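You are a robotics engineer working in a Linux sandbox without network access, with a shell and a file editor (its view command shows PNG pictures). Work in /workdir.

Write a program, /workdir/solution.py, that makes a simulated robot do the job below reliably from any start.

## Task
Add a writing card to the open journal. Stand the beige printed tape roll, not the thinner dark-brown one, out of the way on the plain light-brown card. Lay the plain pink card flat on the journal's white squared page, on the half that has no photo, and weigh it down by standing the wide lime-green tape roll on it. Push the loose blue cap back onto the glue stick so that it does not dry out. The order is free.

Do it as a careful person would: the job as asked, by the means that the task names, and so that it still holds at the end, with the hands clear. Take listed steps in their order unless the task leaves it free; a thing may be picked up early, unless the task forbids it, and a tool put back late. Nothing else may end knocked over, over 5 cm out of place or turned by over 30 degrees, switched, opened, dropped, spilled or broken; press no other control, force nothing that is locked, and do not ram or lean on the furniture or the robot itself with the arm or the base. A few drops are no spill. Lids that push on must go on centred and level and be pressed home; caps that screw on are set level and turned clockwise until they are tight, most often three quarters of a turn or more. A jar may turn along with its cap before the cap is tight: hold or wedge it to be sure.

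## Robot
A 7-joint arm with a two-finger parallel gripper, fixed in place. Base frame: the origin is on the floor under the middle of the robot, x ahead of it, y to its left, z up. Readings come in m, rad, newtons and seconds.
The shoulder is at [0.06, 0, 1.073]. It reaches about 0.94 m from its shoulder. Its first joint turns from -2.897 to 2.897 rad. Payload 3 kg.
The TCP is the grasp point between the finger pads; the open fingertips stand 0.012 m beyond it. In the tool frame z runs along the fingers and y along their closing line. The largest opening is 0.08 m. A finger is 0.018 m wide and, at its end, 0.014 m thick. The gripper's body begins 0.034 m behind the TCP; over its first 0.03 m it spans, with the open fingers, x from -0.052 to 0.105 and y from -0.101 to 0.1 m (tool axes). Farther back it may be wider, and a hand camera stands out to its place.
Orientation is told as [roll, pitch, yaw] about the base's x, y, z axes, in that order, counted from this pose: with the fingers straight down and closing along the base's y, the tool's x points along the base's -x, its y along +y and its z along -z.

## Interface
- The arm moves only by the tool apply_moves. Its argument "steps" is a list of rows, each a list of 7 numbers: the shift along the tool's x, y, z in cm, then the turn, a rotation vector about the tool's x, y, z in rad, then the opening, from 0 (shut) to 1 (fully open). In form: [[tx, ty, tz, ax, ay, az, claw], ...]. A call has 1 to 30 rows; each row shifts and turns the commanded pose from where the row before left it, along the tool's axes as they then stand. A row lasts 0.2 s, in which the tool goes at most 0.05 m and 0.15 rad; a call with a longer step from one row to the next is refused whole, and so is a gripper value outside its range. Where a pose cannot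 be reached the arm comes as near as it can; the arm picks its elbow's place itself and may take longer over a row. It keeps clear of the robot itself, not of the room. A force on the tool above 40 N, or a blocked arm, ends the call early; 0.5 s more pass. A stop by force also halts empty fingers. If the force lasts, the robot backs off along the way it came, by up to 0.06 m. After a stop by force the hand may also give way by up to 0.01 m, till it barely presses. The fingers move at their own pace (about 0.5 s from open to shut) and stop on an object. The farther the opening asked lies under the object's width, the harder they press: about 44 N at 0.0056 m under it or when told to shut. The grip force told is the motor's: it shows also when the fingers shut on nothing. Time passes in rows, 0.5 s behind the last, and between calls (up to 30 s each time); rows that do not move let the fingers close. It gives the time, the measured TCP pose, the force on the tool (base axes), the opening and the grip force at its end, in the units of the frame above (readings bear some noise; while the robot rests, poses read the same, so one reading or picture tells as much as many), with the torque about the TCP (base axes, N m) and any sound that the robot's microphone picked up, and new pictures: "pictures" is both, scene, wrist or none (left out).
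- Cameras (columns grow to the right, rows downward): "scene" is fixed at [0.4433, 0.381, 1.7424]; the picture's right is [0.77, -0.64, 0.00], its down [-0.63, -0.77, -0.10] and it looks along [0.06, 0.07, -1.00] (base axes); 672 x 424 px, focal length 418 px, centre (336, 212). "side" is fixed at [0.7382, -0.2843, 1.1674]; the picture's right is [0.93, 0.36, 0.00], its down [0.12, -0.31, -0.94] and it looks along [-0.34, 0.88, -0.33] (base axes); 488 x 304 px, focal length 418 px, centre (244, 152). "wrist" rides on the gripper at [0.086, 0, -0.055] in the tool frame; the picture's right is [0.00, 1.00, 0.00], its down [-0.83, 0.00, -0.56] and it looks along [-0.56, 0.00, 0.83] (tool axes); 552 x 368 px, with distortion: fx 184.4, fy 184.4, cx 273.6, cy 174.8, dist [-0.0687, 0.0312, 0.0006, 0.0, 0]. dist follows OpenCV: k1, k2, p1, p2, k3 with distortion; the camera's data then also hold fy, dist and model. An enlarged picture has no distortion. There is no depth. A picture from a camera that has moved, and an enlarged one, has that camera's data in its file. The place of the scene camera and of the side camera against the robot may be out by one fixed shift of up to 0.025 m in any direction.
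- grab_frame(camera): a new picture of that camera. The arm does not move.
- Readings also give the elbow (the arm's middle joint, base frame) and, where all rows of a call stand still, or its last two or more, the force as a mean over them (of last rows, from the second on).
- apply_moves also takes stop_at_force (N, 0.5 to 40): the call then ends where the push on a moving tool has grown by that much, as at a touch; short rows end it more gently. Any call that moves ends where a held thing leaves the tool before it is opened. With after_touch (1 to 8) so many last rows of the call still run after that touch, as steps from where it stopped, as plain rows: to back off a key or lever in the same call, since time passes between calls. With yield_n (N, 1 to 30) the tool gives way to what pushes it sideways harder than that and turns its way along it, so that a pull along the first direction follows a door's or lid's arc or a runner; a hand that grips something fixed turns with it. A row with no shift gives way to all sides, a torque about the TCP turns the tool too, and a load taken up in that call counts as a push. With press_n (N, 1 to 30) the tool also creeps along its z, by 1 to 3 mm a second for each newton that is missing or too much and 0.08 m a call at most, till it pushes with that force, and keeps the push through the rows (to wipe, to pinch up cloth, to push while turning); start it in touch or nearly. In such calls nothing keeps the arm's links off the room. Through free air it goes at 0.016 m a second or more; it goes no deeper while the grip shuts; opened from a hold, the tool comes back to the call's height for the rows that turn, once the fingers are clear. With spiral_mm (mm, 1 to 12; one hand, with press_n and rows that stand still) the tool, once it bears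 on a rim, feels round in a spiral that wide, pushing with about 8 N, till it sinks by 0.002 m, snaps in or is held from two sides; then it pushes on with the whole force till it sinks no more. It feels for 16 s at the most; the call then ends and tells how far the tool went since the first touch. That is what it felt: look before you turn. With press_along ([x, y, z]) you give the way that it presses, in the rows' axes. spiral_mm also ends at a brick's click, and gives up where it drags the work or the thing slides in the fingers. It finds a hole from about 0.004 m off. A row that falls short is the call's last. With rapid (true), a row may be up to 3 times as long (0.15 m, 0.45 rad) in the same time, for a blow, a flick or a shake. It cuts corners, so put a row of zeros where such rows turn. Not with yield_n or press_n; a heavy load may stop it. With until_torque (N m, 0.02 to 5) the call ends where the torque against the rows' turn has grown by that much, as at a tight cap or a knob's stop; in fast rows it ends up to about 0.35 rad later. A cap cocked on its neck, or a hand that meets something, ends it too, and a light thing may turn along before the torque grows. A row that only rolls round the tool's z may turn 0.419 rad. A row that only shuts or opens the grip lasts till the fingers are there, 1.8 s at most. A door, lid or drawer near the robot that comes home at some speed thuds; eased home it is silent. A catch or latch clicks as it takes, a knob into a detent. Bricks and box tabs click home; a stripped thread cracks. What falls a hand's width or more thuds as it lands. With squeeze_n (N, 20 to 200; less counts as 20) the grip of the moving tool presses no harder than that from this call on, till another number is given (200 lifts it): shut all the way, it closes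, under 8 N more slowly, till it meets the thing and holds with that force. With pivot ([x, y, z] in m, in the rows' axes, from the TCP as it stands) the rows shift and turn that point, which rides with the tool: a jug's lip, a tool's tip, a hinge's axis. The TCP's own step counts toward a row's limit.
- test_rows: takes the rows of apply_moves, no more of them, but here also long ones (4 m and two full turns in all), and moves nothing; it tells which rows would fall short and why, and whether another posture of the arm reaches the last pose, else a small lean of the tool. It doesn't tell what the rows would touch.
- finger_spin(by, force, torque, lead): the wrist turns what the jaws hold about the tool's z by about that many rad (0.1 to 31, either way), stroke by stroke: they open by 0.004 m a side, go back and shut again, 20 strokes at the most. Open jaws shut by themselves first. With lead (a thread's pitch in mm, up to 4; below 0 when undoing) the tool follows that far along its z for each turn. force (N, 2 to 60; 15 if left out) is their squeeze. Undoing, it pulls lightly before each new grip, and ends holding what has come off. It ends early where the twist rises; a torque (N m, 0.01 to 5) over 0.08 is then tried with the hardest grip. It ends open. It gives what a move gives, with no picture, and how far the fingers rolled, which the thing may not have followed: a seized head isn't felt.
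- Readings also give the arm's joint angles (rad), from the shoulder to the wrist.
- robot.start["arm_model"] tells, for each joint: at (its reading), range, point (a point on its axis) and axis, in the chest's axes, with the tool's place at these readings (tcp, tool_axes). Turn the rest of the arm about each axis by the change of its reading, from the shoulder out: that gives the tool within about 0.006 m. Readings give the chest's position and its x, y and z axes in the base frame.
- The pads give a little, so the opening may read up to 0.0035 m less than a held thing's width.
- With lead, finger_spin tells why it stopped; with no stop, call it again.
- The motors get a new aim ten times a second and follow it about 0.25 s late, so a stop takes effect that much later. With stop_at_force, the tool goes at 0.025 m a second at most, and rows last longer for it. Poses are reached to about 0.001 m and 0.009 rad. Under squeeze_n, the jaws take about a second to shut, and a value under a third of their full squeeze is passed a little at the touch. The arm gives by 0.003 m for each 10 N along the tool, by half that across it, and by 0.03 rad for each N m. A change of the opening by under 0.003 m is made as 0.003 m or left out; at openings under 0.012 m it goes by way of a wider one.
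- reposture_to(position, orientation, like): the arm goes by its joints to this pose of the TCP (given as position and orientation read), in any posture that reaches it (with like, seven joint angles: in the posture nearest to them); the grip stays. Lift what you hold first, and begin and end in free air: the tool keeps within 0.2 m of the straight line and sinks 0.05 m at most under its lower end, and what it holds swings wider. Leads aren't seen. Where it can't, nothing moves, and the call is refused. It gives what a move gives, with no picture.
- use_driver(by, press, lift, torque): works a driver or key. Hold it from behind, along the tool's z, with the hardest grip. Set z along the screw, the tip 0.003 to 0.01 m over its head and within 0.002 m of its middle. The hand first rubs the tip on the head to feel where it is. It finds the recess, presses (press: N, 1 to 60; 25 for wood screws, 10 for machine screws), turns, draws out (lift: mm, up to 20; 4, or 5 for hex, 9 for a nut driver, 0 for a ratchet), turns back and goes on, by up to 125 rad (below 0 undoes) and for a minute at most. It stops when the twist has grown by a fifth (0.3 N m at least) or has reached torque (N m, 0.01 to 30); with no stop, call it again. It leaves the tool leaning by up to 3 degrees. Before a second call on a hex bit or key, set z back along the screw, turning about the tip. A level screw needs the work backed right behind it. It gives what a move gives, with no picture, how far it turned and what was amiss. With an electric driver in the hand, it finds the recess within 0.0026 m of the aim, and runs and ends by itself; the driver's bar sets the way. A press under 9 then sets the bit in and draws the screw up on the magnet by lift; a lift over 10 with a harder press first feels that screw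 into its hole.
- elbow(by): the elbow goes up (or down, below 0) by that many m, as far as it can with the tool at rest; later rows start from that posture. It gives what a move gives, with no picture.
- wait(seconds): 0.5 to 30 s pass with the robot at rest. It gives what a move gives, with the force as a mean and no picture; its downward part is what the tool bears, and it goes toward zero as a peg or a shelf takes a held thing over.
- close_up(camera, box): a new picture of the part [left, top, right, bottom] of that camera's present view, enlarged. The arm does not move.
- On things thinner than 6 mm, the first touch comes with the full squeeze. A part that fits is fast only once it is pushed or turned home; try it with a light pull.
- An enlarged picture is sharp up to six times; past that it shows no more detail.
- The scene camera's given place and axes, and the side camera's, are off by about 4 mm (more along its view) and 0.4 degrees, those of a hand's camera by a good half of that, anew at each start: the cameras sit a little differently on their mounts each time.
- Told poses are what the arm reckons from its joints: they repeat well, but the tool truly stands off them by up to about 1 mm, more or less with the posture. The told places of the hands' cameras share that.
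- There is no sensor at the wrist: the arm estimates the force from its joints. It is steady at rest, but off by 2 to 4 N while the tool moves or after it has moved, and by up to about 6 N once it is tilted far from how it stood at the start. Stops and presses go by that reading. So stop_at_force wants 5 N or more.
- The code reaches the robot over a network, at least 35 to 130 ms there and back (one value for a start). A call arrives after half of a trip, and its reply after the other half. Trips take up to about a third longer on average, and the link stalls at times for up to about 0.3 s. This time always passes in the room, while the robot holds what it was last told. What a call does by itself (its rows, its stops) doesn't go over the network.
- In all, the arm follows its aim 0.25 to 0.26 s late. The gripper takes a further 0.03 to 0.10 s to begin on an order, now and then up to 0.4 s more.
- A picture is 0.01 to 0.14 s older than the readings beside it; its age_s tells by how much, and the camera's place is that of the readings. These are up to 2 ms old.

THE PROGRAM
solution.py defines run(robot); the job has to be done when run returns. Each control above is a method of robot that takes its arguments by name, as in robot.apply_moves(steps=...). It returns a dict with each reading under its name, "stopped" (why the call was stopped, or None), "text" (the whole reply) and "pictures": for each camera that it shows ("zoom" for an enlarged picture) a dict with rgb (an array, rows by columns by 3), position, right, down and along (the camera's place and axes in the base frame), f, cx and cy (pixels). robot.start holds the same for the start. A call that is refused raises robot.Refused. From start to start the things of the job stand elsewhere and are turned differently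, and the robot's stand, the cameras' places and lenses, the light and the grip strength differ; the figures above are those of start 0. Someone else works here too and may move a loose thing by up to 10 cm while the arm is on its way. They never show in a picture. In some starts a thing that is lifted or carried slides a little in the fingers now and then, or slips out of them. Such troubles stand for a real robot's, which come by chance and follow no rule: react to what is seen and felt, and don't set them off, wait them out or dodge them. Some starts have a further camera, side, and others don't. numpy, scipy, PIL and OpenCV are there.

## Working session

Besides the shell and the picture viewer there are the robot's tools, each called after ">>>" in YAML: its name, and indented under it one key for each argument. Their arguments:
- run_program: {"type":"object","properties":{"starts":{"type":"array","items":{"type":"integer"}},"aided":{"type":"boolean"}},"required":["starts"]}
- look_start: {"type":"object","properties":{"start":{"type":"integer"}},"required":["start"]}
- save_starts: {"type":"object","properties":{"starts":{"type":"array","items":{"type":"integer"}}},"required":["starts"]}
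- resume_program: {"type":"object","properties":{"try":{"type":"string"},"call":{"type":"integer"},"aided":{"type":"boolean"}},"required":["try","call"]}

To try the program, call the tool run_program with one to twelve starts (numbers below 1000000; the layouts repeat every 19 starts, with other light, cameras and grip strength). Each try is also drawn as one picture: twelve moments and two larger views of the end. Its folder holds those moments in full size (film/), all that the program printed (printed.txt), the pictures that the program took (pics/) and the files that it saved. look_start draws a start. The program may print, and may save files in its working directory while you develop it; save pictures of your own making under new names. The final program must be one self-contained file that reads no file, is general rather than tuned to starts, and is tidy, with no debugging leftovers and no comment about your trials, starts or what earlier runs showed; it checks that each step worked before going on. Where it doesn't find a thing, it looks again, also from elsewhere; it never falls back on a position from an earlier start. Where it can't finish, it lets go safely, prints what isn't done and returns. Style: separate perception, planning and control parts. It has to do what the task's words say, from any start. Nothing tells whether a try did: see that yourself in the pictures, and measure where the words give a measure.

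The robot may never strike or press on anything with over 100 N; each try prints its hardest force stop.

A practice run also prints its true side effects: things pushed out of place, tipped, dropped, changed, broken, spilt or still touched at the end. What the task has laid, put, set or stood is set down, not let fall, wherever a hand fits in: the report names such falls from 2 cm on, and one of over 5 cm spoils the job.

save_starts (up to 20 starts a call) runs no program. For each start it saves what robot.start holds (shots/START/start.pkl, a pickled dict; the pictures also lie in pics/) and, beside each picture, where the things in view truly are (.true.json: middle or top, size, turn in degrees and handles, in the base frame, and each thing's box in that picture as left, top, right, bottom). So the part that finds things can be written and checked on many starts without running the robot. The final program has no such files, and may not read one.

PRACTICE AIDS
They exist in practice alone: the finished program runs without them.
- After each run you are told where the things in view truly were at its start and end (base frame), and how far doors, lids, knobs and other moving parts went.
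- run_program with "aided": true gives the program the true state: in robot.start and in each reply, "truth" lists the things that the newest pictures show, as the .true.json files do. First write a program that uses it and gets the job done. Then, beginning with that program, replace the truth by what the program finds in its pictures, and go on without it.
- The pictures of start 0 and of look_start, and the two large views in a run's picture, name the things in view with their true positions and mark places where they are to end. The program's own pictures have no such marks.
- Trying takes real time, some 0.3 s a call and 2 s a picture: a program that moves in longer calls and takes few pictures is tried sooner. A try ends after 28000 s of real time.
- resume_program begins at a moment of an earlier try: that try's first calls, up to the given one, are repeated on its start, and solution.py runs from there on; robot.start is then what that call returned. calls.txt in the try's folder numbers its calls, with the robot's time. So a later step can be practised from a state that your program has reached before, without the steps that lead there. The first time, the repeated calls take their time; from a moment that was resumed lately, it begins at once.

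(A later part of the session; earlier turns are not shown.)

>>> run_program:
  starts: [1082,1083,1084,1085,1086,1087,1088,1089,1090,1091,1092,1093]

```text
start 1082: the program ran to its end; ended at 301 s after 222 calls; force stops 0; side effects: none; picture: runs/081_start1082/film.png
truly, at the start (base frame, m): vintage label tape roll middle [0.398, 0.695, 0.767], turned -103.0 degrees; kraft journalling card middle [0.282, 0.497, 0.75], turned -90.0 degrees; pink journalling card middle [0.407, 0.449, 0.75], turned 159.0 degrees; squared page lower half top [0.421, 0.699, 0.754], turned 2.0 degrees; wide lime tape roll middle [0.159, 0.731, 0.766], turned 157.0 degrees; glue stick middle [0.758, 0.347, 0.79], turned 161.0 degrees; glue cap middle [0.61, 0.49, 0.764], turned 0.0 degrees; bead page marker middle [0.471, 0.642, 0.755], turned to 0.4 degrees (shut -100.0, open 100.0); bead page marker middle [0.487, 0.643, 0.755], turned to 0.4 degrees (shut -100.0, open 100.0); pen cap middle [0.11, 0.549, 0.756], turned 2.0 degrees; squared page middle [0.421, 0.755, 0.754], turned to 180.0 degrees (shut 0.0, open 180.0); journal front cover middle [0.42, 0.755, 0.752], turned to 180.0 degrees (shut 0.0, open 180.0); black journal pen middle [0.056, 0.547, 0.755], turned 2.0 degrees
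truly, at the end (base frame, m): vintage label tape roll middle [0.283, 0.497, 0.763], turned -101.0 degrees; kraft journalling card middle [0.282, 0.497, 0.75], turned -90.0 degrees; pink journalling card middle [0.419, 0.7, 0.755], turned -180.0 degrees; squared page lower half top [0.421, 0.699, 0.754], turned 2.0 degrees; wide lime tape roll middle [0.419, 0.698, 0.771], turned 137.0 degrees; glue stick middle [0.758, 0.347, 0.79], turned 161.0 degrees; glue cap middle [0.758, 0.347, 0.829], turned -17.0 degrees; double-sided tape roll middle [0.788, 0.588, 0.754], turned -93.0 degrees; small kraft tape roll middle [0.673, 0.66, 0.756], turned -78.0 degrees; playground photo middle [0.758, 0.661, 0.751], its own corners [[0.73, 0.599, 0.751], [0.806, 0.613, 0.751], [0.785, 0.723, 0.751], [0.71, 0.709, 0.751]], 100% lying open; botanical book page middle [0.778, 0.658, 0.75], its own corners [[0.74, 0.57, 0.75], [0.858, 0.605, 0.75], [0.816, 0.747, 0.75], [0.698, 0.712, 0.75]], 100% lying open; poem page middle [0.856, 0.685, 0.751], its own corners [[0.745, 0.633, 0.751], [0.885, 0.566, 0.75], [0.965, 0.737, 0.763], [0.828, 0.805, 0.75]], 100% lying open; navy tape roll middle [0.744, 0.715, 0.757], turned 16.0 degrees; bead page marker middle [0.487, 0.643, 0.755], turned to 0.4 degrees (shut -100.0, open 100.0); black tape roll middle [0.667, 0.719, 0.756], turned -125.0 degrees; bead page marker middle [0.471, 0.642, 0.755], turned to 0.4 degrees (shut -100.0, open 100.0)
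truly, parts that move: bead page marker turns from -100 (shut) to 100 (open) degrees: 0.4 at the start, 0.4 to 0.4 on the way, 0.4 at the end; bead page marker turns from -100 (shut) to 100 (open) degrees: 0.4 at the start, 0.4 to 0.4 on the way, 0.4 at the end; squared page turns from 0 (shut) to 180 (open) degrees: 180 at the start, 180 to 180 on the way, 180 at the end; journal front cover turns from 0 (shut) to 180 (open) degrees: 180 at the start, 180 to 180 on the way, 180 at the end; checked page turns from 0 (shut) to 180 (open) degrees: -0 at the start, -0 to -0 on the way, -0 at the end; tea-stained page turns from 0 (shut) to 180 (open) degrees: -0 at the start, -0 to -0 on the way, -0 at the end; blue page turns from 0 (shut) to 180 (open) degrees: -0 at the start, -0 to -0 on the way, -0 at the end; wallet flap turns from 179 (shut) to 0 (open) degrees: -0 at the start, -0 to -0 on the way, -0 at the end
All done.

start 1083: the program ran to its end; ended at 303 s after 226 calls; force stops 0; side effects: none; picture: runs/081_start1083/film.png
truly, at the start (base frame, m): vintage label tape roll middle [0.449, 0.684, 0.767], turned -25.0 degrees; kraft journalling card middle [0.346, 0.486, 0.75], turned 51.0 degrees; pink journalling card middle [0.413, 0.318, 0.75], turned -154.0 degrees; squared page lower half top [0.471, 0.699, 0.754], turned 2.0 degrees; wide lime tape roll middle [0.209, 0.731, 0.766], turned 157.0 degrees; glue stick middle [0.759, 0.343, 0.79], turned 45.0 degrees; pen cap middle [0.16, 0.549, 0.756], turned 2.0 degrees; black journal pen middle [0.106, 0.547, 0.755], turned 2.0 degrees; meadow sticker photo middle [0.077, 0.616, 0.751], turned 0.0 degrees
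truly, at the end (base frame, m): vintage label tape roll middle [0.343, 0.484, 0.763], turned -26.0 degrees; kraft journalling card middle [0.346, 0.486, 0.75], turned 51.0 degrees; pink journalling card middle [0.47, 0.7, 0.755], turned -180.0 degrees; squared page lower half top [0.471, 0.699, 0.754], turned 2.0 degrees; wide lime tape roll middle [0.469, 0.698, 0.771], turned 137.0 degrees; glue stick middle [0.759, 0.344, 0.79], turned 44.0 degrees; glue cap middle [0.759, 0.344, 0.829], turned -13.0 degrees; double-sided tape roll middle [0.838, 0.588, 0.754], turned -93.0 degrees; small kraft tape roll middle [0.723, 0.66, 0.756], turned -78.0 degrees; playground photo middle [0.808, 0.661, 0.751], its own corners [[0.78, 0.599, 0.751], [0.856, 0.613, 0.751], [0.835, 0.723, 0.751], [0.76, 0.709, 0.751]], 100% lying open; botanical book page middle [0.828, 0.658, 0.75], its own corners [[0.79, 0.57, 0.75], [0.908, 0.605, 0.75], [0.866, 0.747, 0.75], [0.748, 0.712, 0.75]], 100% lying open; bead page marker middle [0.537, 0.643, 0.755], turned to 0.4 degrees (shut -100.0, open 100.0); bead page marker middle [0.521, 0.642, 0.755], turned to 0.4 degrees (shut -100.0, open 100.0); black tape roll middle [0.717, 0.719, 0.756], turned -125.0 degrees; navy tape roll middle [0.794, 0.715, 0.757], turned 16.0 degrees; poem page middle [0.906, 0.685, 0.751], its own corners [[0.795, 0.633, 0.751], [0.935, 0.566, 0.75], [1.015, 0.737, 0.763], [0.878, 0.805, 0.75]], 100% lying open
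truly, parts that move: squared page turns from 0 (shut) to 180 (open) degrees: 180 at the start, 180 to 180 on the way, 180 at the end; journal front cover turns from 0 (shut) to 180 (open) degrees: 180 at the start, 180 to 180 on the way, 180 at the end; bead page marker turns from -100 (shut) to 100 (open) degrees: 0.4 at the start, 0.4 to 0.4 on the way, 0.4 at the end; checked page turns from 0 (shut) to 180 (open) degrees: -0 at the start, -0 to -0 on the way, -0 at the end; tea-stained page turns from 0 (shut) to 180 (open) degrees: -0 at the start, -0 to -0 on the way, -0 at the end; blue page turns from 0 (shut) to 180 (open) degrees: -0 at the start, -0 to -0 on the way, -0 at the end; bead page marker turns from -100 (shut) to 100 (open) degrees: 0.4 at the start, 0.4 to 0.4 on the way, 0.4 at the end; bead page marker turns from -100 (shut) to 100 (open) degrees: 0.4 at the start, 0.4 to 0.4 on the way, 0.4 at the end
Setback: the robot refused reposture_to: it found no way there; nothing moved
All done.

start 1084: the program ran to its end; ended at 325 s after 221 calls; force stops 0; side effects: none; picture: runs/081_start1084/film.png
truly, at the start (base frame, m): vintage label tape roll middle [0.451, 0.713, 0.767], turned -31.0 degrees; kraft journalling card middle [0.327, 0.509, 0.75], turned -103.0 degrees; pink journalling card middle [0.363, 0.333, 0.75], turned -77.0 degrees; squared page lower half top [0.471, 0.699, 0.754], turned 2.0 degrees; wide lime tape roll middle [0.209, 0.731, 0.766], turned 157.0 degrees; glue stick middle [0.757, 0.387, 0.79], turned 154.0 degrees; black journal pen middle [0.106, 0.547, 0.755], turned 2.0 degrees; pen cap middle [0.16, 0.549, 0.756], turned 2.0 degrees; beach sticker photo middle [-0.007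, 0.616, 0.751], turned 0.0 degrees; meadow sticker photo middle [0.077, 0.616, 0.751], turned 0.0 degrees; sticker liner board middle [0.035, 0.68, 0.751], turned 0.0 degrees
truly, at the end (base frame, m): vintage label tape roll middle [0.326, 0.509, 0.763], turned -30.0 degrees; kraft journalling card middle [0.326, 0.509, 0.75], turned -103.0 degrees; pink journalling card middle [0.472, 0.7, 0.755], turned 1.0 degrees; squared page lower half top [0.471, 0.699, 0.754], turned 2.0 degrees; wide lime tape roll middle [0.471, 0.698, 0.771], turned 137.0 degrees; glue stick middle [0.757, 0.387, 0.79], turned 154.0 degrees; glue cap middle [0.757, 0.387, 0.829], turned -10.0 degrees; double-sided tape roll middle [0.838, 0.588, 0.754], turned -93.0 degrees; small kraft tape roll middle [0.723, 0.66, 0.756], turned -78.0 degrees; playground photo middle [0.808, 0.661, 0.751], its own corners [[0.78, 0.599, 0.751], [0.856, 0.613, 0.751], [0.835, 0.723, 0.751], [0.76, 0.709, 0.751]], 100% lying open; botanical book page middle [0.828, 0.658, 0.75], its own corners [[0.79, 0.57, 0.75], [0.908, 0.605, 0.75], [0.866, 0.747, 0.75], [0.748, 0.712, 0.75]], 100% lying open; bead page marker middle [0.537, 0.643, 0.755], turned to 0.4 degrees (shut -100.0, open 100.0); bead page marker middle [0.521, 0.642, 0.755], turned to 0.4 degrees (shut -100.0, open 100.0); black tape roll middle [0.717, 0.719, 0.756], turned -125.0 degrees; navy tape roll middle [0.794, 0.715, 0.757], turned 16.0 degrees; poem page middle [0.906, 0.685, 0.751], its own corners [[0.795, 0.633, 0.751], [0.935, 0.566, 0.75], [1.015, 0.737, 0.763], [0.878, 0.805, 0.75]], 100% lying open
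truly, parts that move: bead page marker turns from -100 (shut) to 100 (open) degrees: 0.4 at the start, 0.4 to 0.4 on the way, 0.4 at the end; squared page turns from 0 (shut) to 180 (open) degrees: 180 at the start, 180 to 180.1 on the way, 180 at the end; journal front cover turns from 0 (shut) to 180 (open) degrees: 180 at the start, 180 to 180 on the way, 180 at the end; bead page marker turns from -100 (shut) to 100 (open) degrees: 0.4 at the start, 0.4 to 0.4 on the way, 0.4 at the end; bead page marker turns from -100 (shut) to 100 (open) degrees: 0.4 at the start, 0.4 to 0.4 on the way, 0.4 at the end; checked page turns from 0 (shut) to 180 (open) degrees: -0 at the start, -0 to -0 on the way, -0 at the end; tea-stained page turns from 0 (shut) to 180 (open) degrees: -0 at the start, -0 to -0 on the way, -0 at the end; blue page turns from 0 (shut) to 180 (open) degrees: -0 at the start, -0 to -0 on the way, -0 at the end
All done.

start 1085: the program ran to its end; ended at 335 s after 242 calls; force stops 0; side effects: none; picture: runs/081_start1085/film.png
truly, at the start (base frame, m): vintage label tape roll middle [0.649, -0.458, 0.767], turned 104.0 degrees; kraft journalling card middle [0.313, -0.299, 0.75], turned 146.0 degrees; pink journalling card middle [0.264, -0.472, 0.75], turned 48.0 degrees; squared page lower half top [0.649, -0.471, 0.754], turned -88.0 degrees; wide lime tape roll middle [0.681, -0.209, 0.766], turned 67.0 degrees; glue stick middle [0.209, -0.78, 0.79], turned 90.0 degrees
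truly, at the end (base frame, m): vintage label tape roll middle [0.313, -0.3, 0.763], turned 92.0 degrees; kraft journalling card middle [0.313, -0.299, 0.75], turned 146.0 degrees; pink journalling card middle [0.65, -0.47, 0.755], turned 91.0 degrees; squared page lower half top [0.649, -0.471, 0.754], turned -88.0 degrees; wide lime tape roll middle [0.649, -0.47, 0.771], turned -39.0 degrees; glue stick middle [0.209, -0.779, 0.79], turned 90.0 degrees; glue cap middle [0.209, -0.779, 0.829], turned -108.0 degrees; double-sided tape roll middle [0.538, -0.838, 0.754], turned 177.0 degrees; small kraft tape roll middle [0.61, -0.723, 0.756], turned -168.0 degrees; playground photo middle [0.611, -0.808, 0.751], its own corners [[0.549, -0.78, 0.751], [0.563, -0.856, 0.751], [0.673, -0.835, 0.751], [0.659, -0.76, 0.751]], 100% lying open; botanical book page middle [0.608, -0.828, 0.75], its own corners [[0.52, -0.79, 0.75], [0.555, -0.908, 0.75], [0.697, -0.866, 0.75], [0.662, -0.748, 0.75]], 100% lying open
truly, parts that move: bead page marker turns from -100 (shut) to 100 (open) degrees: 0.4 at the start, 0.4 to 0.4 on the way, 0.4 at the end; bead page marker turns from -100 (shut) to 100 (open) degrees: 0.4 at the start, 0.4 to 0.4 on the way, 0.4 at the end; squared page turns from 0 (shut) to 180 (open) degrees: 180 at the start, 180 to 180 on the way, 180 at the end; journal front cover turns from 0 (shut) to 180 (open) degrees: 180 at the start, 180 to 180 on the way, 180 at the end; checked page turns from 0 (shut) to 180 (open) degrees: -0 at the start, -0 to -0 on the way, -0 at the end; tea-stained page turns from 0 (shut) to 180 (open) degrees: -0 at the start, -0 to -0 on the way, -0 at the end; blue page turns from 0 (shut) to 180 (open) degrees: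 -0 at the start, -0 to -0 on the way, -0 at the end; bead page marker turns from -100 (shut) to 100 (open) degrees: 0.4 at the start, 0.4 to 0.4 on the way, 0.4 at the end
Setback: the robot refused reposture_to: it found no way there; nothing moved
Setback: the lime roll has moved
All done.

start 1086: the program ran to its end; ended at 359 s after 253 calls; force stops 0; side effects: none; picture: runs/081_start1086/film.png
truly, at the start (base frame, m): vintage label tape roll middle [0.631, 0.505, 0.767], turned -54.0 degrees; kraft journalling card middle [0.302, 0.394, 0.75], turned 59.0 degrees; pink journalling card middle [0.405, 0.268, 0.75], turned 140.0 degrees; squared page lower half top [0.651, 0.48, 0.754], turned -43.0 degrees; wide lime tape roll middle [0.488, 0.687, 0.766], turned 112.0 degrees; glue stick middle [0.774, -0.098, 0.79], turned 30.0 degrees; glue cap middle [0.636, 0.198, 0.764], turned -45.0 degrees
truly, at the end (base frame, m): vintage label tape roll middle [0.302, 0.393, 0.763], turned -38.0 degrees; kraft journalling card middle [0.302, 0.394, 0.75], turned 59.0 degrees; pink journalling card middle [0.649, 0.482, 0.755], turned 135.0 degrees; squared page lower half top [0.651, 0.48, 0.754], turned -43.0 degrees; wide lime tape roll middle [0.649, 0.481, 0.771], turned 93.0 degrees; glue stick middle [0.774, -0.098, 0.79], turned 30.0 degrees; glue cap middle [0.774, -0.098, 0.829], turned -70.0 degrees; double-sided tape roll middle [0.832, 0.141, 0.754], turned -138.0 degrees; botanical book page middle [0.874, 0.198, 0.75], its own corners [[0.785, 0.162, 0.75], [0.893, 0.104, 0.75], [0.963, 0.234, 0.75], [0.856, 0.293, 0.75]], 100% lying open; playground photo middle [0.862, 0.215, 0.751], its own corners [[0.799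, 0.19, 0.751], [0.862, 0.147, 0.751], [0.925, 0.239, 0.751], [0.862, 0.282, 0.751]], 100% lying open; poem page middle [0.949, 0.162, 0.751], its own corners [[0.833, 0.204, 0.751], [0.884, 0.057, 0.75], [1.062, 0.121, 0.763], [1.013, 0.267, 0.75]], 100% lying open; small kraft tape roll middle [0.802, 0.274, 0.756], turned -123.0 degrees; navy tape roll middle [0.89, 0.262, 0.757], turned -29.0 degrees; charcoal tape roll middle [0.936, 0.241, 0.761], turned 18.0 degrees; peach paper sheet middle [0.949, 0.231, 0.75], its own corners [[0.844, 0.195, 0.75], [0.959, 0.121, 0.75], [1.053, 0.267, 0.75], [0.938, 0.341, 0.75]], 100% lying open; scalloped note card middle [0.947, 0.26, 0.751], its own corners [[0.908, 0.262, 0.751], [0.964, 0.226, 0.751], [0.985, 0.259, 0.75], [0.929, 0.294, 0.751]], 100% lying open
truly, parts that move: squared page turns from 0 (shut) to 180 (open) degrees: 180 at the start, 180 to 180 on the way, 180 at the end; journal front cover turns from 0 (shut) to 180 (open) degrees: 180 at the start, 180 to 180 on the way, 180 at the end; checked page turns from 0 (shut) to 180 (open) degrees: -0 at the start, -0 to -0 on the way, -0 at the end; tea-stained page turns from 0 (shut) to 180 (open) degrees: -0 at the start, -0 to -0 on the way, -0 at the end; blue page turns from 0 (shut) to 180 (open) degrees: -0 at the start, -0 to -0 on the way, -0 at the end; bead page marker turns from -100 (shut) to 100 (open) degrees: 0.4 at the start, 0.4 to 0.4 on the way, 0.4 at the end; bead page marker turns from -100 (shut) to 100 (open) degrees: 0.4 at the start, 0.4 to 0.4 on the way, 0.4 at the end; bead page marker turns from -100 (shut) to 100 (open) degrees: 0.4 at the start, 0.4 to 0.4 on the way, 0.4 at the end
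All done.

start 1087: the program ran to its end; ended at 313 s after 212 calls; force stops 0; side effects: none; picture: runs/081_start1087/film.png
truly, at the start (base frame, m): vintage label tape roll middle [0.485, 0.699, 0.767], turned 112.0 degrees; kraft journalling card middle [0.322, 0.464, 0.75], turned 156.0 degrees; pink journalling card middle [0.44, 0.406, 0.75], turned 154.0 degrees; squared page lower half top [0.471, 0.699, 0.754], turned 2.0 degrees; wide lime tape roll middle [0.209, 0.731, 0.766], turned 157.0 degrees; glue stick middle [0.726, 0.291, 0.79], turned -9.0 degrees
truly, at the end (base frame, m): vintage label tape roll middle [0.323, 0.465, 0.763], turned 113.0 degrees; kraft journalling card middle [0.322, 0.464, 0.75], turned 156.0 degrees; pink journalling card middle [0.469, 0.7, 0.755], turned -180.0 degrees; squared page lower half top [0.471, 0.699, 0.754], turned 2.0 degrees; wide lime tape roll middle [0.47, 0.699, 0.771], turned 138.0 degrees; glue stick middle [0.727, 0.291, 0.79], turned -9.0 degrees; glue cap middle [0.727, 0.291, 0.829], turned -16.0 degrees; double-sided tape roll middle [0.838, 0.588, 0.754], turned -93.0 degrees; small kraft tape roll middle [0.723, 0.66, 0.756], turned -78.0 degrees; bead page marker middle [0.537, 0.643, 0.755], turned to 0.4 degrees (shut -100.0, open 100.0); bead page marker middle [0.521, 0.642, 0.755], turned to 0.4 degrees (shut -100.0, open 100.0); playground photo middle [0.808, 0.661, 0.751], its own corners [[0.78, 0.599, 0.751], [0.856, 0.613, 0.751], [0.835, 0.723, 0.751], [0.76, 0.709, 0.751]], 100% lying open; botanical book page middle [0.828, 0.658, 0.75], its own corners [[0.79, 0.57, 0.75], [0.908, 0.605, 0.75], [0.866, 0.747, 0.75], [0.748, 0.712, 0.75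]], 100% lying open
truly, parts that move: bead page marker turns from -100 (shut) to 100 (open) degrees: 0.4 at the start, 0.4 to 0.4 on the way, 0.4 at the end; bead page marker turns from -100 (shut) to 100 (open) degrees: 0.4 at the start, 0.4 to 0.4 on the way, 0.4 at the end; squared page turns from 0 (shut) to 180 (open) degrees: 180 at the start, 180 to 180 on the way, 180 at the end; journal front cover turns from 0 (shut) to 180 (open) degrees: 180 at the start, 180 to 180 on the way, 180 at the end; checked page turns from 0 (shut) to 180 (open) degrees: -0 at the start, -0 to -0 on the way, -0 at the end; tea-stained page turns from 0 (shut) to 180 (open) degrees: -0 at the start, -0 to -0 on the way, -0 at the end; blue page turns from 0 (shut) to 180 (open) degrees: -0 at the start, -0 to -0 on the way, -0 at the end; wallet flap turns from 179 (shut) to 0 (open) degrees: -0 at the start, -0 to -0 on the way, -0 at the end
All done.

start 1088: the program ran to its end; ended at 306 s after 213 calls; force stops 1, the hardest at 50 N; side effects: none; picture: runs/081_start1088/film.png
truly, at the start (base frame, m): vintage label tape roll middle [0.412, 0.708, 0.767], turned -35.0 degrees; kraft journalling card middle [0.241, 0.489, 0.75], turned -21.0 degrees; pink journalling card middle [0.383, 0.389, 0.75], turned 48.0 degrees; squared page lower half top [0.421, 0.699, 0.754], turned 2.0 degrees; wide lime tape roll middle [0.159, 0.731, 0.766], turned 157.0 degrees; glue stick middle [0.632, 0.278, 0.79], turned -156.0 degrees
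truly, at the end (base frame, m): vintage label tape roll middle [0.243, 0.489, 0.763], turned -29.0 degrees; kraft journalling card middle [0.241, 0.489, 0.75], turned -21.0 degrees; pink journalling card middle [0.42, 0.7, 0.755], turned 0.0 degrees; squared page lower half top [0.421, 0.699, 0.754], turned 2.0 degrees; wide lime tape roll middle [0.424, 0.7, 0.771], turned 137.0 degrees; glue stick middle [0.631, 0.279, 0.79], turned -156.0 degrees; glue cap middle [0.631, 0.279, 0.829], turned -17.0 degrees; double-sided tape roll middle [0.788, 0.588, 0.754], turned -93.0 degrees; bead page marker middle [0.487, 0.643, 0.755], turned to 0.4 degrees (shut -100.0, open 100.0); bead page marker middle [0.471, 0.642, 0.755], turned to 0.4 degrees (shut -100.0, open 100.0); small kraft tape roll middle [0.673, 0.66, 0.756], turned -78.0 degrees
truly, parts that move: bead page marker turns from -100 (shut) to 100 (open) degrees: 0.4 at the start, 0.4 to 0.4 on the way, 0.4 at the end; bead page marker turns from -100 (shut) to 100 (open) degrees: 0.4 at the start, 0.4 to 0.4 on the way, 0.4 at the end; squared page turns from 0 (shut) to 180 (open) degrees: 180 at the start, 180 to 180 on the way, 180 at the end; journal front cover turns from 0 (shut) to 180 (open) degrees: 180 at the start, 180 to 180 on the way, 180 at the end; checked page turns from 0 (shut) to 180 (open) degrees: -0 at the start, -0 to -0 on the way, -0 at the end; tea-stained page turns from 0 (shut) to 180 (open) degrees: -0 at the start, -0 to -0 on the way, -0 at the end; blue page turns from 0 (shut) to 180 (open) degrees: -0 at the start, -0 to -0 on the way, -0 at the end; bead page marker turns from -100 (shut) to 100 (open) degrees: 0.4 at the start, 0.4 to 0.4 on the way, 0.4 at the end
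All done.

start 1089: the program ran to its end; ended at 312 s after 229 calls; force stops 0; side effects: none; picture: runs/081_start1089/film.png
truly, at the start (base frame, m): vintage label tape roll middle [0.671, -0.399, 0.767], turned -7.0 degrees; kraft journalling card middle [0.431, -0.242, 0.75], turned 106.0 degrees; pink journalling card middle [0.32, -0.307, 0.75], turned 177.0 degrees; squared page lower half top [0.649, -0.421, 0.754], turned -88.0 degrees; wide lime tape roll middle [0.681, -0.159, 0.766], turned 67.0 degrees; glue stick middle [0.296, -0.636, 0.79], turned -10.0 degrees; glue cap middle [0.44, -0.61, 0.764], turned -90.0 degrees
truly, at the end (base frame, m): vintage label tape roll middle [0.43, -0.243, 0.763], turned -6.0 degrees; kraft journalling card middle [0.431, -0.242, 0.75], turned 106.0 degrees; pink journalling card middle [0.65, -0.419, 0.755], turned 90.0 degrees; squared page lower half top [0.649, -0.421, 0.754], turned -88.0 degrees; wide lime tape roll middle [0.649, -0.42, 0.771], turned 46.0 degrees; glue stick middle [0.296, -0.636, 0.79], turned -10.0 degrees; glue cap middle [0.296, -0.636, 0.829], turned -88.0 degrees; double-sided tape roll middle [0.538, -0.788, 0.754], turned 177.0 degrees; bead page marker middle [0.593, -0.487, 0.755], turned to 0.4 degrees (shut -100.0, open 100.0); bead page marker middle [0.592, -0.471, 0.755], turned to 0.4 degrees (shut -100.0, open 100.0); small kraft tape roll middle [0.61, -0.673, 0.756], turned -168.0 degrees; playground photo middle [0.611, -0.758, 0.751], its own corners [[0.549, -0.73, 0.751], [0.563, -0.806, 0.751], [0.673, -0.785, 0.751], [0.659, -0.71, 0.751]], 100% lying open; botanical book page middle [0.608, -0.778, 0.75], its own corners [[0.52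, -0.74, 0.75], [0.555, -0.858, 0.75], [0.697, -0.816, 0.75], [0.662, -0.698, 0.75]], 100% lying open; black tape roll middle [0.669, -0.667, 0.756], turned 145.0 degrees; navy tape roll middle [0.665, -0.744, 0.757], turned -74.0 degrees
truly, parts that move: bead page marker turns from -100 (shut) to 100 (open) degrees: 0.4 at the start, 0.4 to 0.4 on the way, 0.4 at the end; squared page turns from 0 (shut) to 180 (open) degrees: 180 at the start, 180 to 180 on the way, 180 at the end; journal front cover turns from 0 (shut) to 180 (open) degrees: 180 at the start, 180 to 180 on the way, 180 at the end; checked page turns from 0 (shut) to 180 (open) degrees: -0 at the start, -0 to -0 on the way, -0 at the end; tea-stained page turns from 0 (shut) to 180 (open) degrees: -0 at the start, -0 to -0 on the way, -0 at the end; blue page turns from 0 (shut) to 180 (open) degrees: -0 at the start, -0 to -0 on the way, -0 at the end; bead page marker turns from -100 (shut) to 100 (open) degrees: 0.4 at the start, 0.4 to 0.4 on the way, 0.4 at the end; bead page marker turns from -100 (shut) to 100 (open) degrees: 0.4 at the start, 0.4 to 0.4 on the way, 0.4 at the end
All done.

start 1090: the program ran to its end; ended at 356 s after 245 calls; force stops 0; side effects: none; picture: runs/081_start1090/film.png
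truly, at the start (base frame, m): vintage label tape roll middle [0.667, -0.455, 0.767], turned -166.0 degrees; kraft journalling card middle [0.362, -0.337, 0.75], turned -72.0 degrees; pink journalling card middle [0.342, -0.545, 0.75], turned -39.0 degrees; squared page lower half top [0.649, -0.471, 0.754], turned -88.0 degrees; wide lime tape roll middle [0.681, -0.209, 0.766], turned 67.0 degrees; glue stick middle [0.243, -0.613, 0.79], turned -158.0 degrees; meadow sticker photo middle [0.566, -0.077, 0.751], turned -90.0 degrees; black journal pen middle [0.497, -0.106, 0.755], turned -88.0 degrees; beach sticker photo middle [0.566, 0.007, 0.751], turned -90.0 degrees; sticker liner board middle [0.63, -0.035, 0.751], turned -90.0 degrees; floral washi strip middle [0.642, -0.08, 0.751], turned -89.0 degrees; vintage washi strip middle [0.642, 0.01, 0.751], turned -88.0 degrees; pen cap middle [0.499, -0.16, 0.756], turned -88.0 degrees; star washi strip middle [0.678, -0.08, 0.751], turned -91.0 degrees; navy washi strip middle [0.678, 0.01, 0.751], turned -90.0 degrees; word sticker middle [0.724, -0.035, 0.751], turned -90.0 degrees
truly, at the end (base frame, m): vintage label tape roll middle [0.363, -0.337, 0.763], turned -178.0 degrees; kraft journalling card middle [0.362, -0.337, 0.75], turned -71.0 degrees; pink journalling card middle [0.65, -0.467, 0.755], turned -90.0 degrees; squared page lower half top [0.649, -0.471, 0.754], turned -88.0 degrees; wide lime tape roll middle [0.649, -0.467, 0.771], turned 33.0 degrees; glue stick middle [0.243, -0.614, 0.79], turned -158.0 degrees; glue cap middle [0.243, -0.614, 0.829], turned -103.0 degrees; bead page marker middle [0.593, -0.537, 0.755], turned to 0.4 degrees (shut -100.0, open 100.0); bead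 page marker middle [0.592, -0.521, 0.755], turned to 0.4 degrees (shut -100.0, open 100.0); double-sided tape roll middle [0.538, -0.838, 0.754], turned 177.0 degrees; small kraft tape roll middle [0.61, -0.723, 0.756], turned -168.0 degrees
truly, parts that move: bead page marker turns from -100 (shut) to 100 (open) degrees: 0.4 at the start, 0.4 to 0.4 on the way, 0.4 at the end; bead page marker turns from -100 (shut) to 100 (open) degrees: 0.4 at the start, 0.4 to 0.4 on the way, 0.4 at the end; checked page turns from 0 (shut) to 180 (open) degrees: -0 at the start, -0 to -0 on the way, -0 at the end; tea-stained page turns from 0 (shut) to 180 (open) degrees: -0 at the start, -0 to -0 on the way, -0 at the end; blue page turns from 0 (shut) to 180 (open) degrees: -0 at the start, -0 to -0 on the way, -0 at the end; squared page turns from 0 (shut) to 180 (open) degrees: 180 at the start, 180 to 180 on the way, 180 at the end; journal front cover turns from 0 (shut) to 180 (open) degrees: 180 at the start, 180 to 180 on the way, 180 at the end; wallet flap turns from 179 (shut) to 0 (open) degrees: -0 at the start, -0 to -0 on the way, -0 at the end
All done.

start 1091: the program ran to its end; ended at 304 s after 212 calls; force stops 0; side effects: none; picture: runs/081_start1091/film.png
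truly, at the start (base frame, m): vintage label tape roll middle [0.645, -0.479, 0.767], turned -175.0 degrees; kraft journalling card middle [0.431, -0.295, 0.75], turned -37.0 degrees; pink journalling card middle [0.348, -0.492, 0.75], turned 73.0 degrees; squared page lower half top [0.649, -0.471, 0.754], turned -88.0 degrees; wide lime tape roll middle [0.681, -0.209, 0.766], turned 67.0 degrees; glue stick middle [0.253, -0.621, 0.79], turned -94.0 degrees; black journal pen middle [0.497, -0.106, 0.755], turned -88.0 degrees; pen cap middle [0.499, -0.16, 0.756], turned -88.0 degrees; meadow sticker photo middle [0.566, -0.077, 0.751], turned -90.0 degrees; beach sticker photo middle [0.566, 0.007, 0.751], turned -90.0 degrees; sticker liner board middle [0.63, -0.035, 0.751], turned -90.0 degrees; floral washi strip middle [0.642, -0.08, 0.751], turned -89.0 degrees; vintage washi strip middle [0.642, 0.01, 0.751], turned -88.0 degrees; star washi strip middle [0.678, -0.08, 0.751], turned -91.0 degrees; navy washi strip middle [0.678, 0.01, 0.751], turned -90.0 degrees; cream journalling card middle [0.64, 0.115, 0.75], turned -86.0 degrees
truly, at the end (base frame, m): vintage label tape roll middle [0.431, -0.296, 0.763], turned -174.0 degrees; kraft journalling card middle [0.431, -0.295, 0.75], turned -37.0 degrees; pink journalling card middle [0.65, -0.469, 0.755], turned 90.0 degrees; squared page lower half top [0.649, -0.471, 0.754], turned -88.0 degrees; wide lime tape roll middle [0.648, -0.47, 0.771], turned 32.0 degrees; glue stick middle [0.254, -0.621, 0.79], turned -94.0 degrees; glue cap middle [0.254, -0.621, 0.829], turned -102.0 degrees; bead page marker middle [0.593, -0.537, 0.755], turned to 0.4 degrees (shut -100.0, open 100.0);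 bead page marker middle [0.592, -0.521, 0.755], turned to 0.4 degrees (shut -100.0, open 100.0); double-sided tape roll middle [0.538, -0.838, 0.754], turned 177.0 degrees; small kraft tape roll middle [0.61, -0.723, 0.756], turned -168.0 degrees
truly, parts that move: bead page marker turns from -100 (shut) to 100 (open) degrees: 0.4 at the start, 0.4 to 0.4 on the way, 0.4 at the end; bead page marker turns from -100 (shut) to 100 (open) degrees: 0.4 at the start, 0.4 to 0.4 on the way, 0.4 at the end; squared page turns from 0 (shut) to 180 (open) degrees: 180 at the start, 180 to 180 on the way, 180 at the end; journal front cover turns from 0 (shut) to 180 (open) degrees: 180 at the start, 180 to 180 on the way, 180 at the end; checked page turns from 0 (shut) to 180 (open) degrees: -0 at the start, -0 to -0 on the way, -0 at the end; tea-stained page turns from 0 (shut) to 180 (open) degrees: -0 at the start, -0 to -0 on the way, -0 at the end; blue page turns from 0 (shut) to 180 (open) degrees: -0 at the start, -0 to -0 on the way, -0 at the end; bead page marker turns from -100 (shut) to 100 (open) degrees: 0.4 at the start, 0.4 to 0.4 on the way, 0.4 at the end
All done.

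start 1092: the program ran to its end; ended at 427 s after 264 calls; force stops 0; side effects: none; picture: runs/081_start1092/film.png
truly, at the start (base frame, m): vintage label tape roll middle [0.598, 0.552, 0.767], turned 152.0 degrees; kraft journalling card middle [0.228, 0.457, 0.75], turned -107.0 degrees; pink journalling card middle [0.327, 0.315, 0.75], turned 86.0 degrees; squared page lower half top [0.58, 0.55, 0.754], turned -43.0 degrees; wide lime tape roll middle [0.417, 0.758, 0.766], turned 112.0 degrees; glue stick middle [0.637, -0.063, 0.79], turned -111.0 degrees; glue cap middle [0.566, 0.269, 0.764], turned -45.0 degrees
truly, at the end (base frame, m): vintage label tape roll middle [0.228, 0.458, 0.763], turned 176.0 degrees; kraft journalling card middle [0.228, 0.458, 0.75], turned -107.0 degrees; pink journalling card middle [0.579, 0.553, 0.755], turned 135.0 degrees; squared page lower half top [0.58, 0.55, 0.754], turned -43.0 degrees; wide lime tape roll middle [0.58, 0.553, 0.771], turned 93.0 degrees; glue stick middle [0.638, -0.063, 0.79], turned -111.0 degrees; glue cap middle [0.638, -0.063, 0.829], turned -79.0 degrees; double-sided tape roll middle [0.761, 0.212, 0.754], turned -138.0 degrees; botanical book page middle [0.804, 0.269, 0.75], its own corners [[0.714, 0.233, 0.75], [0.822, 0.175, 0.75], [0.893, 0.305, 0.75], [0.785, 0.363, 0.75]], 100% lying open; playground photo middle [0.791, 0.285, 0.751], its own corners [[0.728, 0.261, 0.751], [0.791, 0.218, 0.751], [0.854, 0.31, 0.751], [0.791, 0.353, 0.751]], 100% lying open; poem page middle [0.878, 0.233, 0.751], its own corners [[0.762, 0.275, 0.751], [0.814, 0.128, 0.75], [0.991, 0.192, 0.763], [0.942, 0.338, 0.75]], 100% lying open
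truly, parts that move: bead page marker turns from -100 (shut) to 100 (open) degrees: 0.4 at the start, 0.4 to 0.4 on the way, 0.4 at the end; squared page turns from 0 (shut) to 180 (open) degrees: 180 at the start, 180 to 180.1 on the way, 180 at the end; journal front cover turns from 0 (shut) to 180 (open) degrees: 180 at the start, 180 to 180 on the way, 180 at the end; checked page turns from 0 (shut) to 180 (open) degrees: -0 at the start, -0 to -0 on the way, -0 at the end; tea-stained page turns from 0 (shut) to 180 (open) degrees: -0 at the start, -0 to -0 on the way, -0 at the end; blue page turns from 0 (shut) to 180 (open) degrees: -0 at the start, -0 to -0 on the way, -0 at the end; bead page marker turns from -100 (shut) to 100 (open) degrees: 0.4 at the start, 0.4 to 0.4 on the way, 0.4 at the end; bead page marker turns from -100 (shut) to 100 (open) degrees: 0.4 at the start, 0.4 to 0.4 on the way, 0.4 at the end
All done.

start 1093: the program ran to its end; ended at 287 s after 217 calls; force stops 0; side effects: none; picture: runs/081_start1093/film.png
truly, at the start (base frame, m): vintage label tape roll middle [0.48, 0.678, 0.767], turned -7.0 degrees; kraft journalling card middle [0.286, 0.458, 0.75], turned 129.0 degrees; pink journalling card middle [0.415, 0.345, 0.75], turned -33.0 degrees; squared page lower half top [0.471, 0.699, 0.754], turned 2.0 degrees; wide lime tape roll middle [0.209, 0.731, 0.766], turned 157.0 degrees; glue stick middle [0.579, 0.323, 0.79], turned -175.0 degrees
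truly, at the end (base frame, m): vintage label tape roll middle [0.285, 0.459, 0.763], turned -1.0 degrees; kraft journalling card middle [0.286, 0.458, 0.75], turned 129.0 degrees; pink journalling card middle [0.469, 0.7, 0.755], turned 0.0 degrees; squared page lower half top [0.471, 0.699, 0.754], turned 2.0 degrees; wide lime tape roll middle [0.469, 0.698, 0.771], turned 139.0 degrees; glue stick middle [0.579, 0.323, 0.79], turned -175.0 degrees; glue cap middle [0.579, 0.323, 0.829], turned -8.0 degrees; bead page marker middle [0.521, 0.642, 0.755], turned to 0.4 degrees (shut -100.0, open 100.0); bead page marker middle [0.537, 0.643, 0.755], turned to 0.4 degrees (shut -100.0, open 100.0); small kraft tape roll middle [0.723, 0.66, 0.756], turned -78.0 degrees; double-sided tape roll middle [0.838, 0.588, 0.754], turned -93.0 degrees
truly, parts that move: bead page marker turns from -100 (shut) to 100 (open) degrees: 0.4 at the start, -0.1 to 0.4 on the way, 0.4 at the end; bead page marker turns from -100 (shut) to 100 (open) degrees: 0.4 at the start, 0.4 to 0.4 on the way, 0.4 at the end; squared page turns from 0 (shut) to 180 (open) degrees: 180 at the start, 180 to 180 on the way, 180 at the end; journal front cover turns from 0 (shut) to 180 (open) degrees: 180 at the start, 180 to 180 on the way, 180 at the end; bead page marker turns from -100 (shut) to 100 (open) degrees: 0.4 at the start, 0.4 to 0.4 on the way, 0.4 at the end; checked page turns from 0 (shut) to 180 (open) degrees: -0 at the start, -0 to -0 on the way, -0 at the end; tea-stained page turns from 0 (shut) to 180 (open) degrees: -0 at the start, -0 to -0 on the way, -0 at the end; blue page turns from 0 (shut) to 180 (open) degrees: -0 at the start, -0 to -0 on the way, -0 at the end
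All done.
```

View /workdir/runs/081_start1088/film.png

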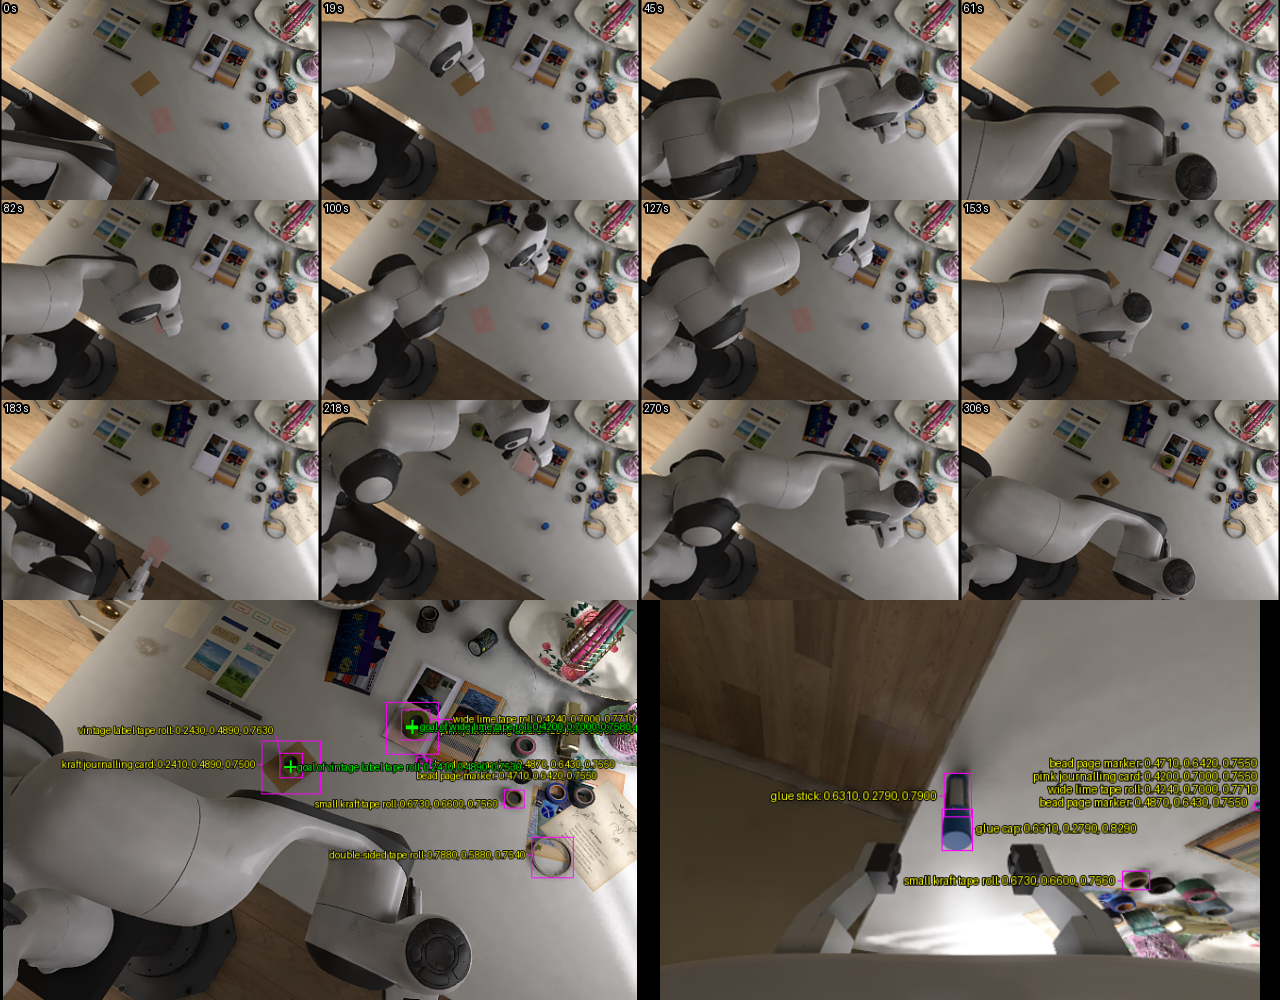

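```bash
cd /workdir; cmp solution.py dev/clean_v5.py && cmp solution.py runs/081_start1093/solution.py && echo "final file is the tested one"; cat runs/07[56]_*/printed.txt runs/081_*/printed.txt | sort | uniq -c; grep -l slipped runs/07[56]_*/printed.txt runs/081_*/printed.txt | wc -l
```

```text
final file is the tested one
     36 All done.
      9 Setback: it slipped out of the fingers
      2 Setback: the beige roll has moved
      5 Setback: the lime roll has moved
      3 Setback: the robot refused reposture_to: it found no way there; nothing moved
7
```

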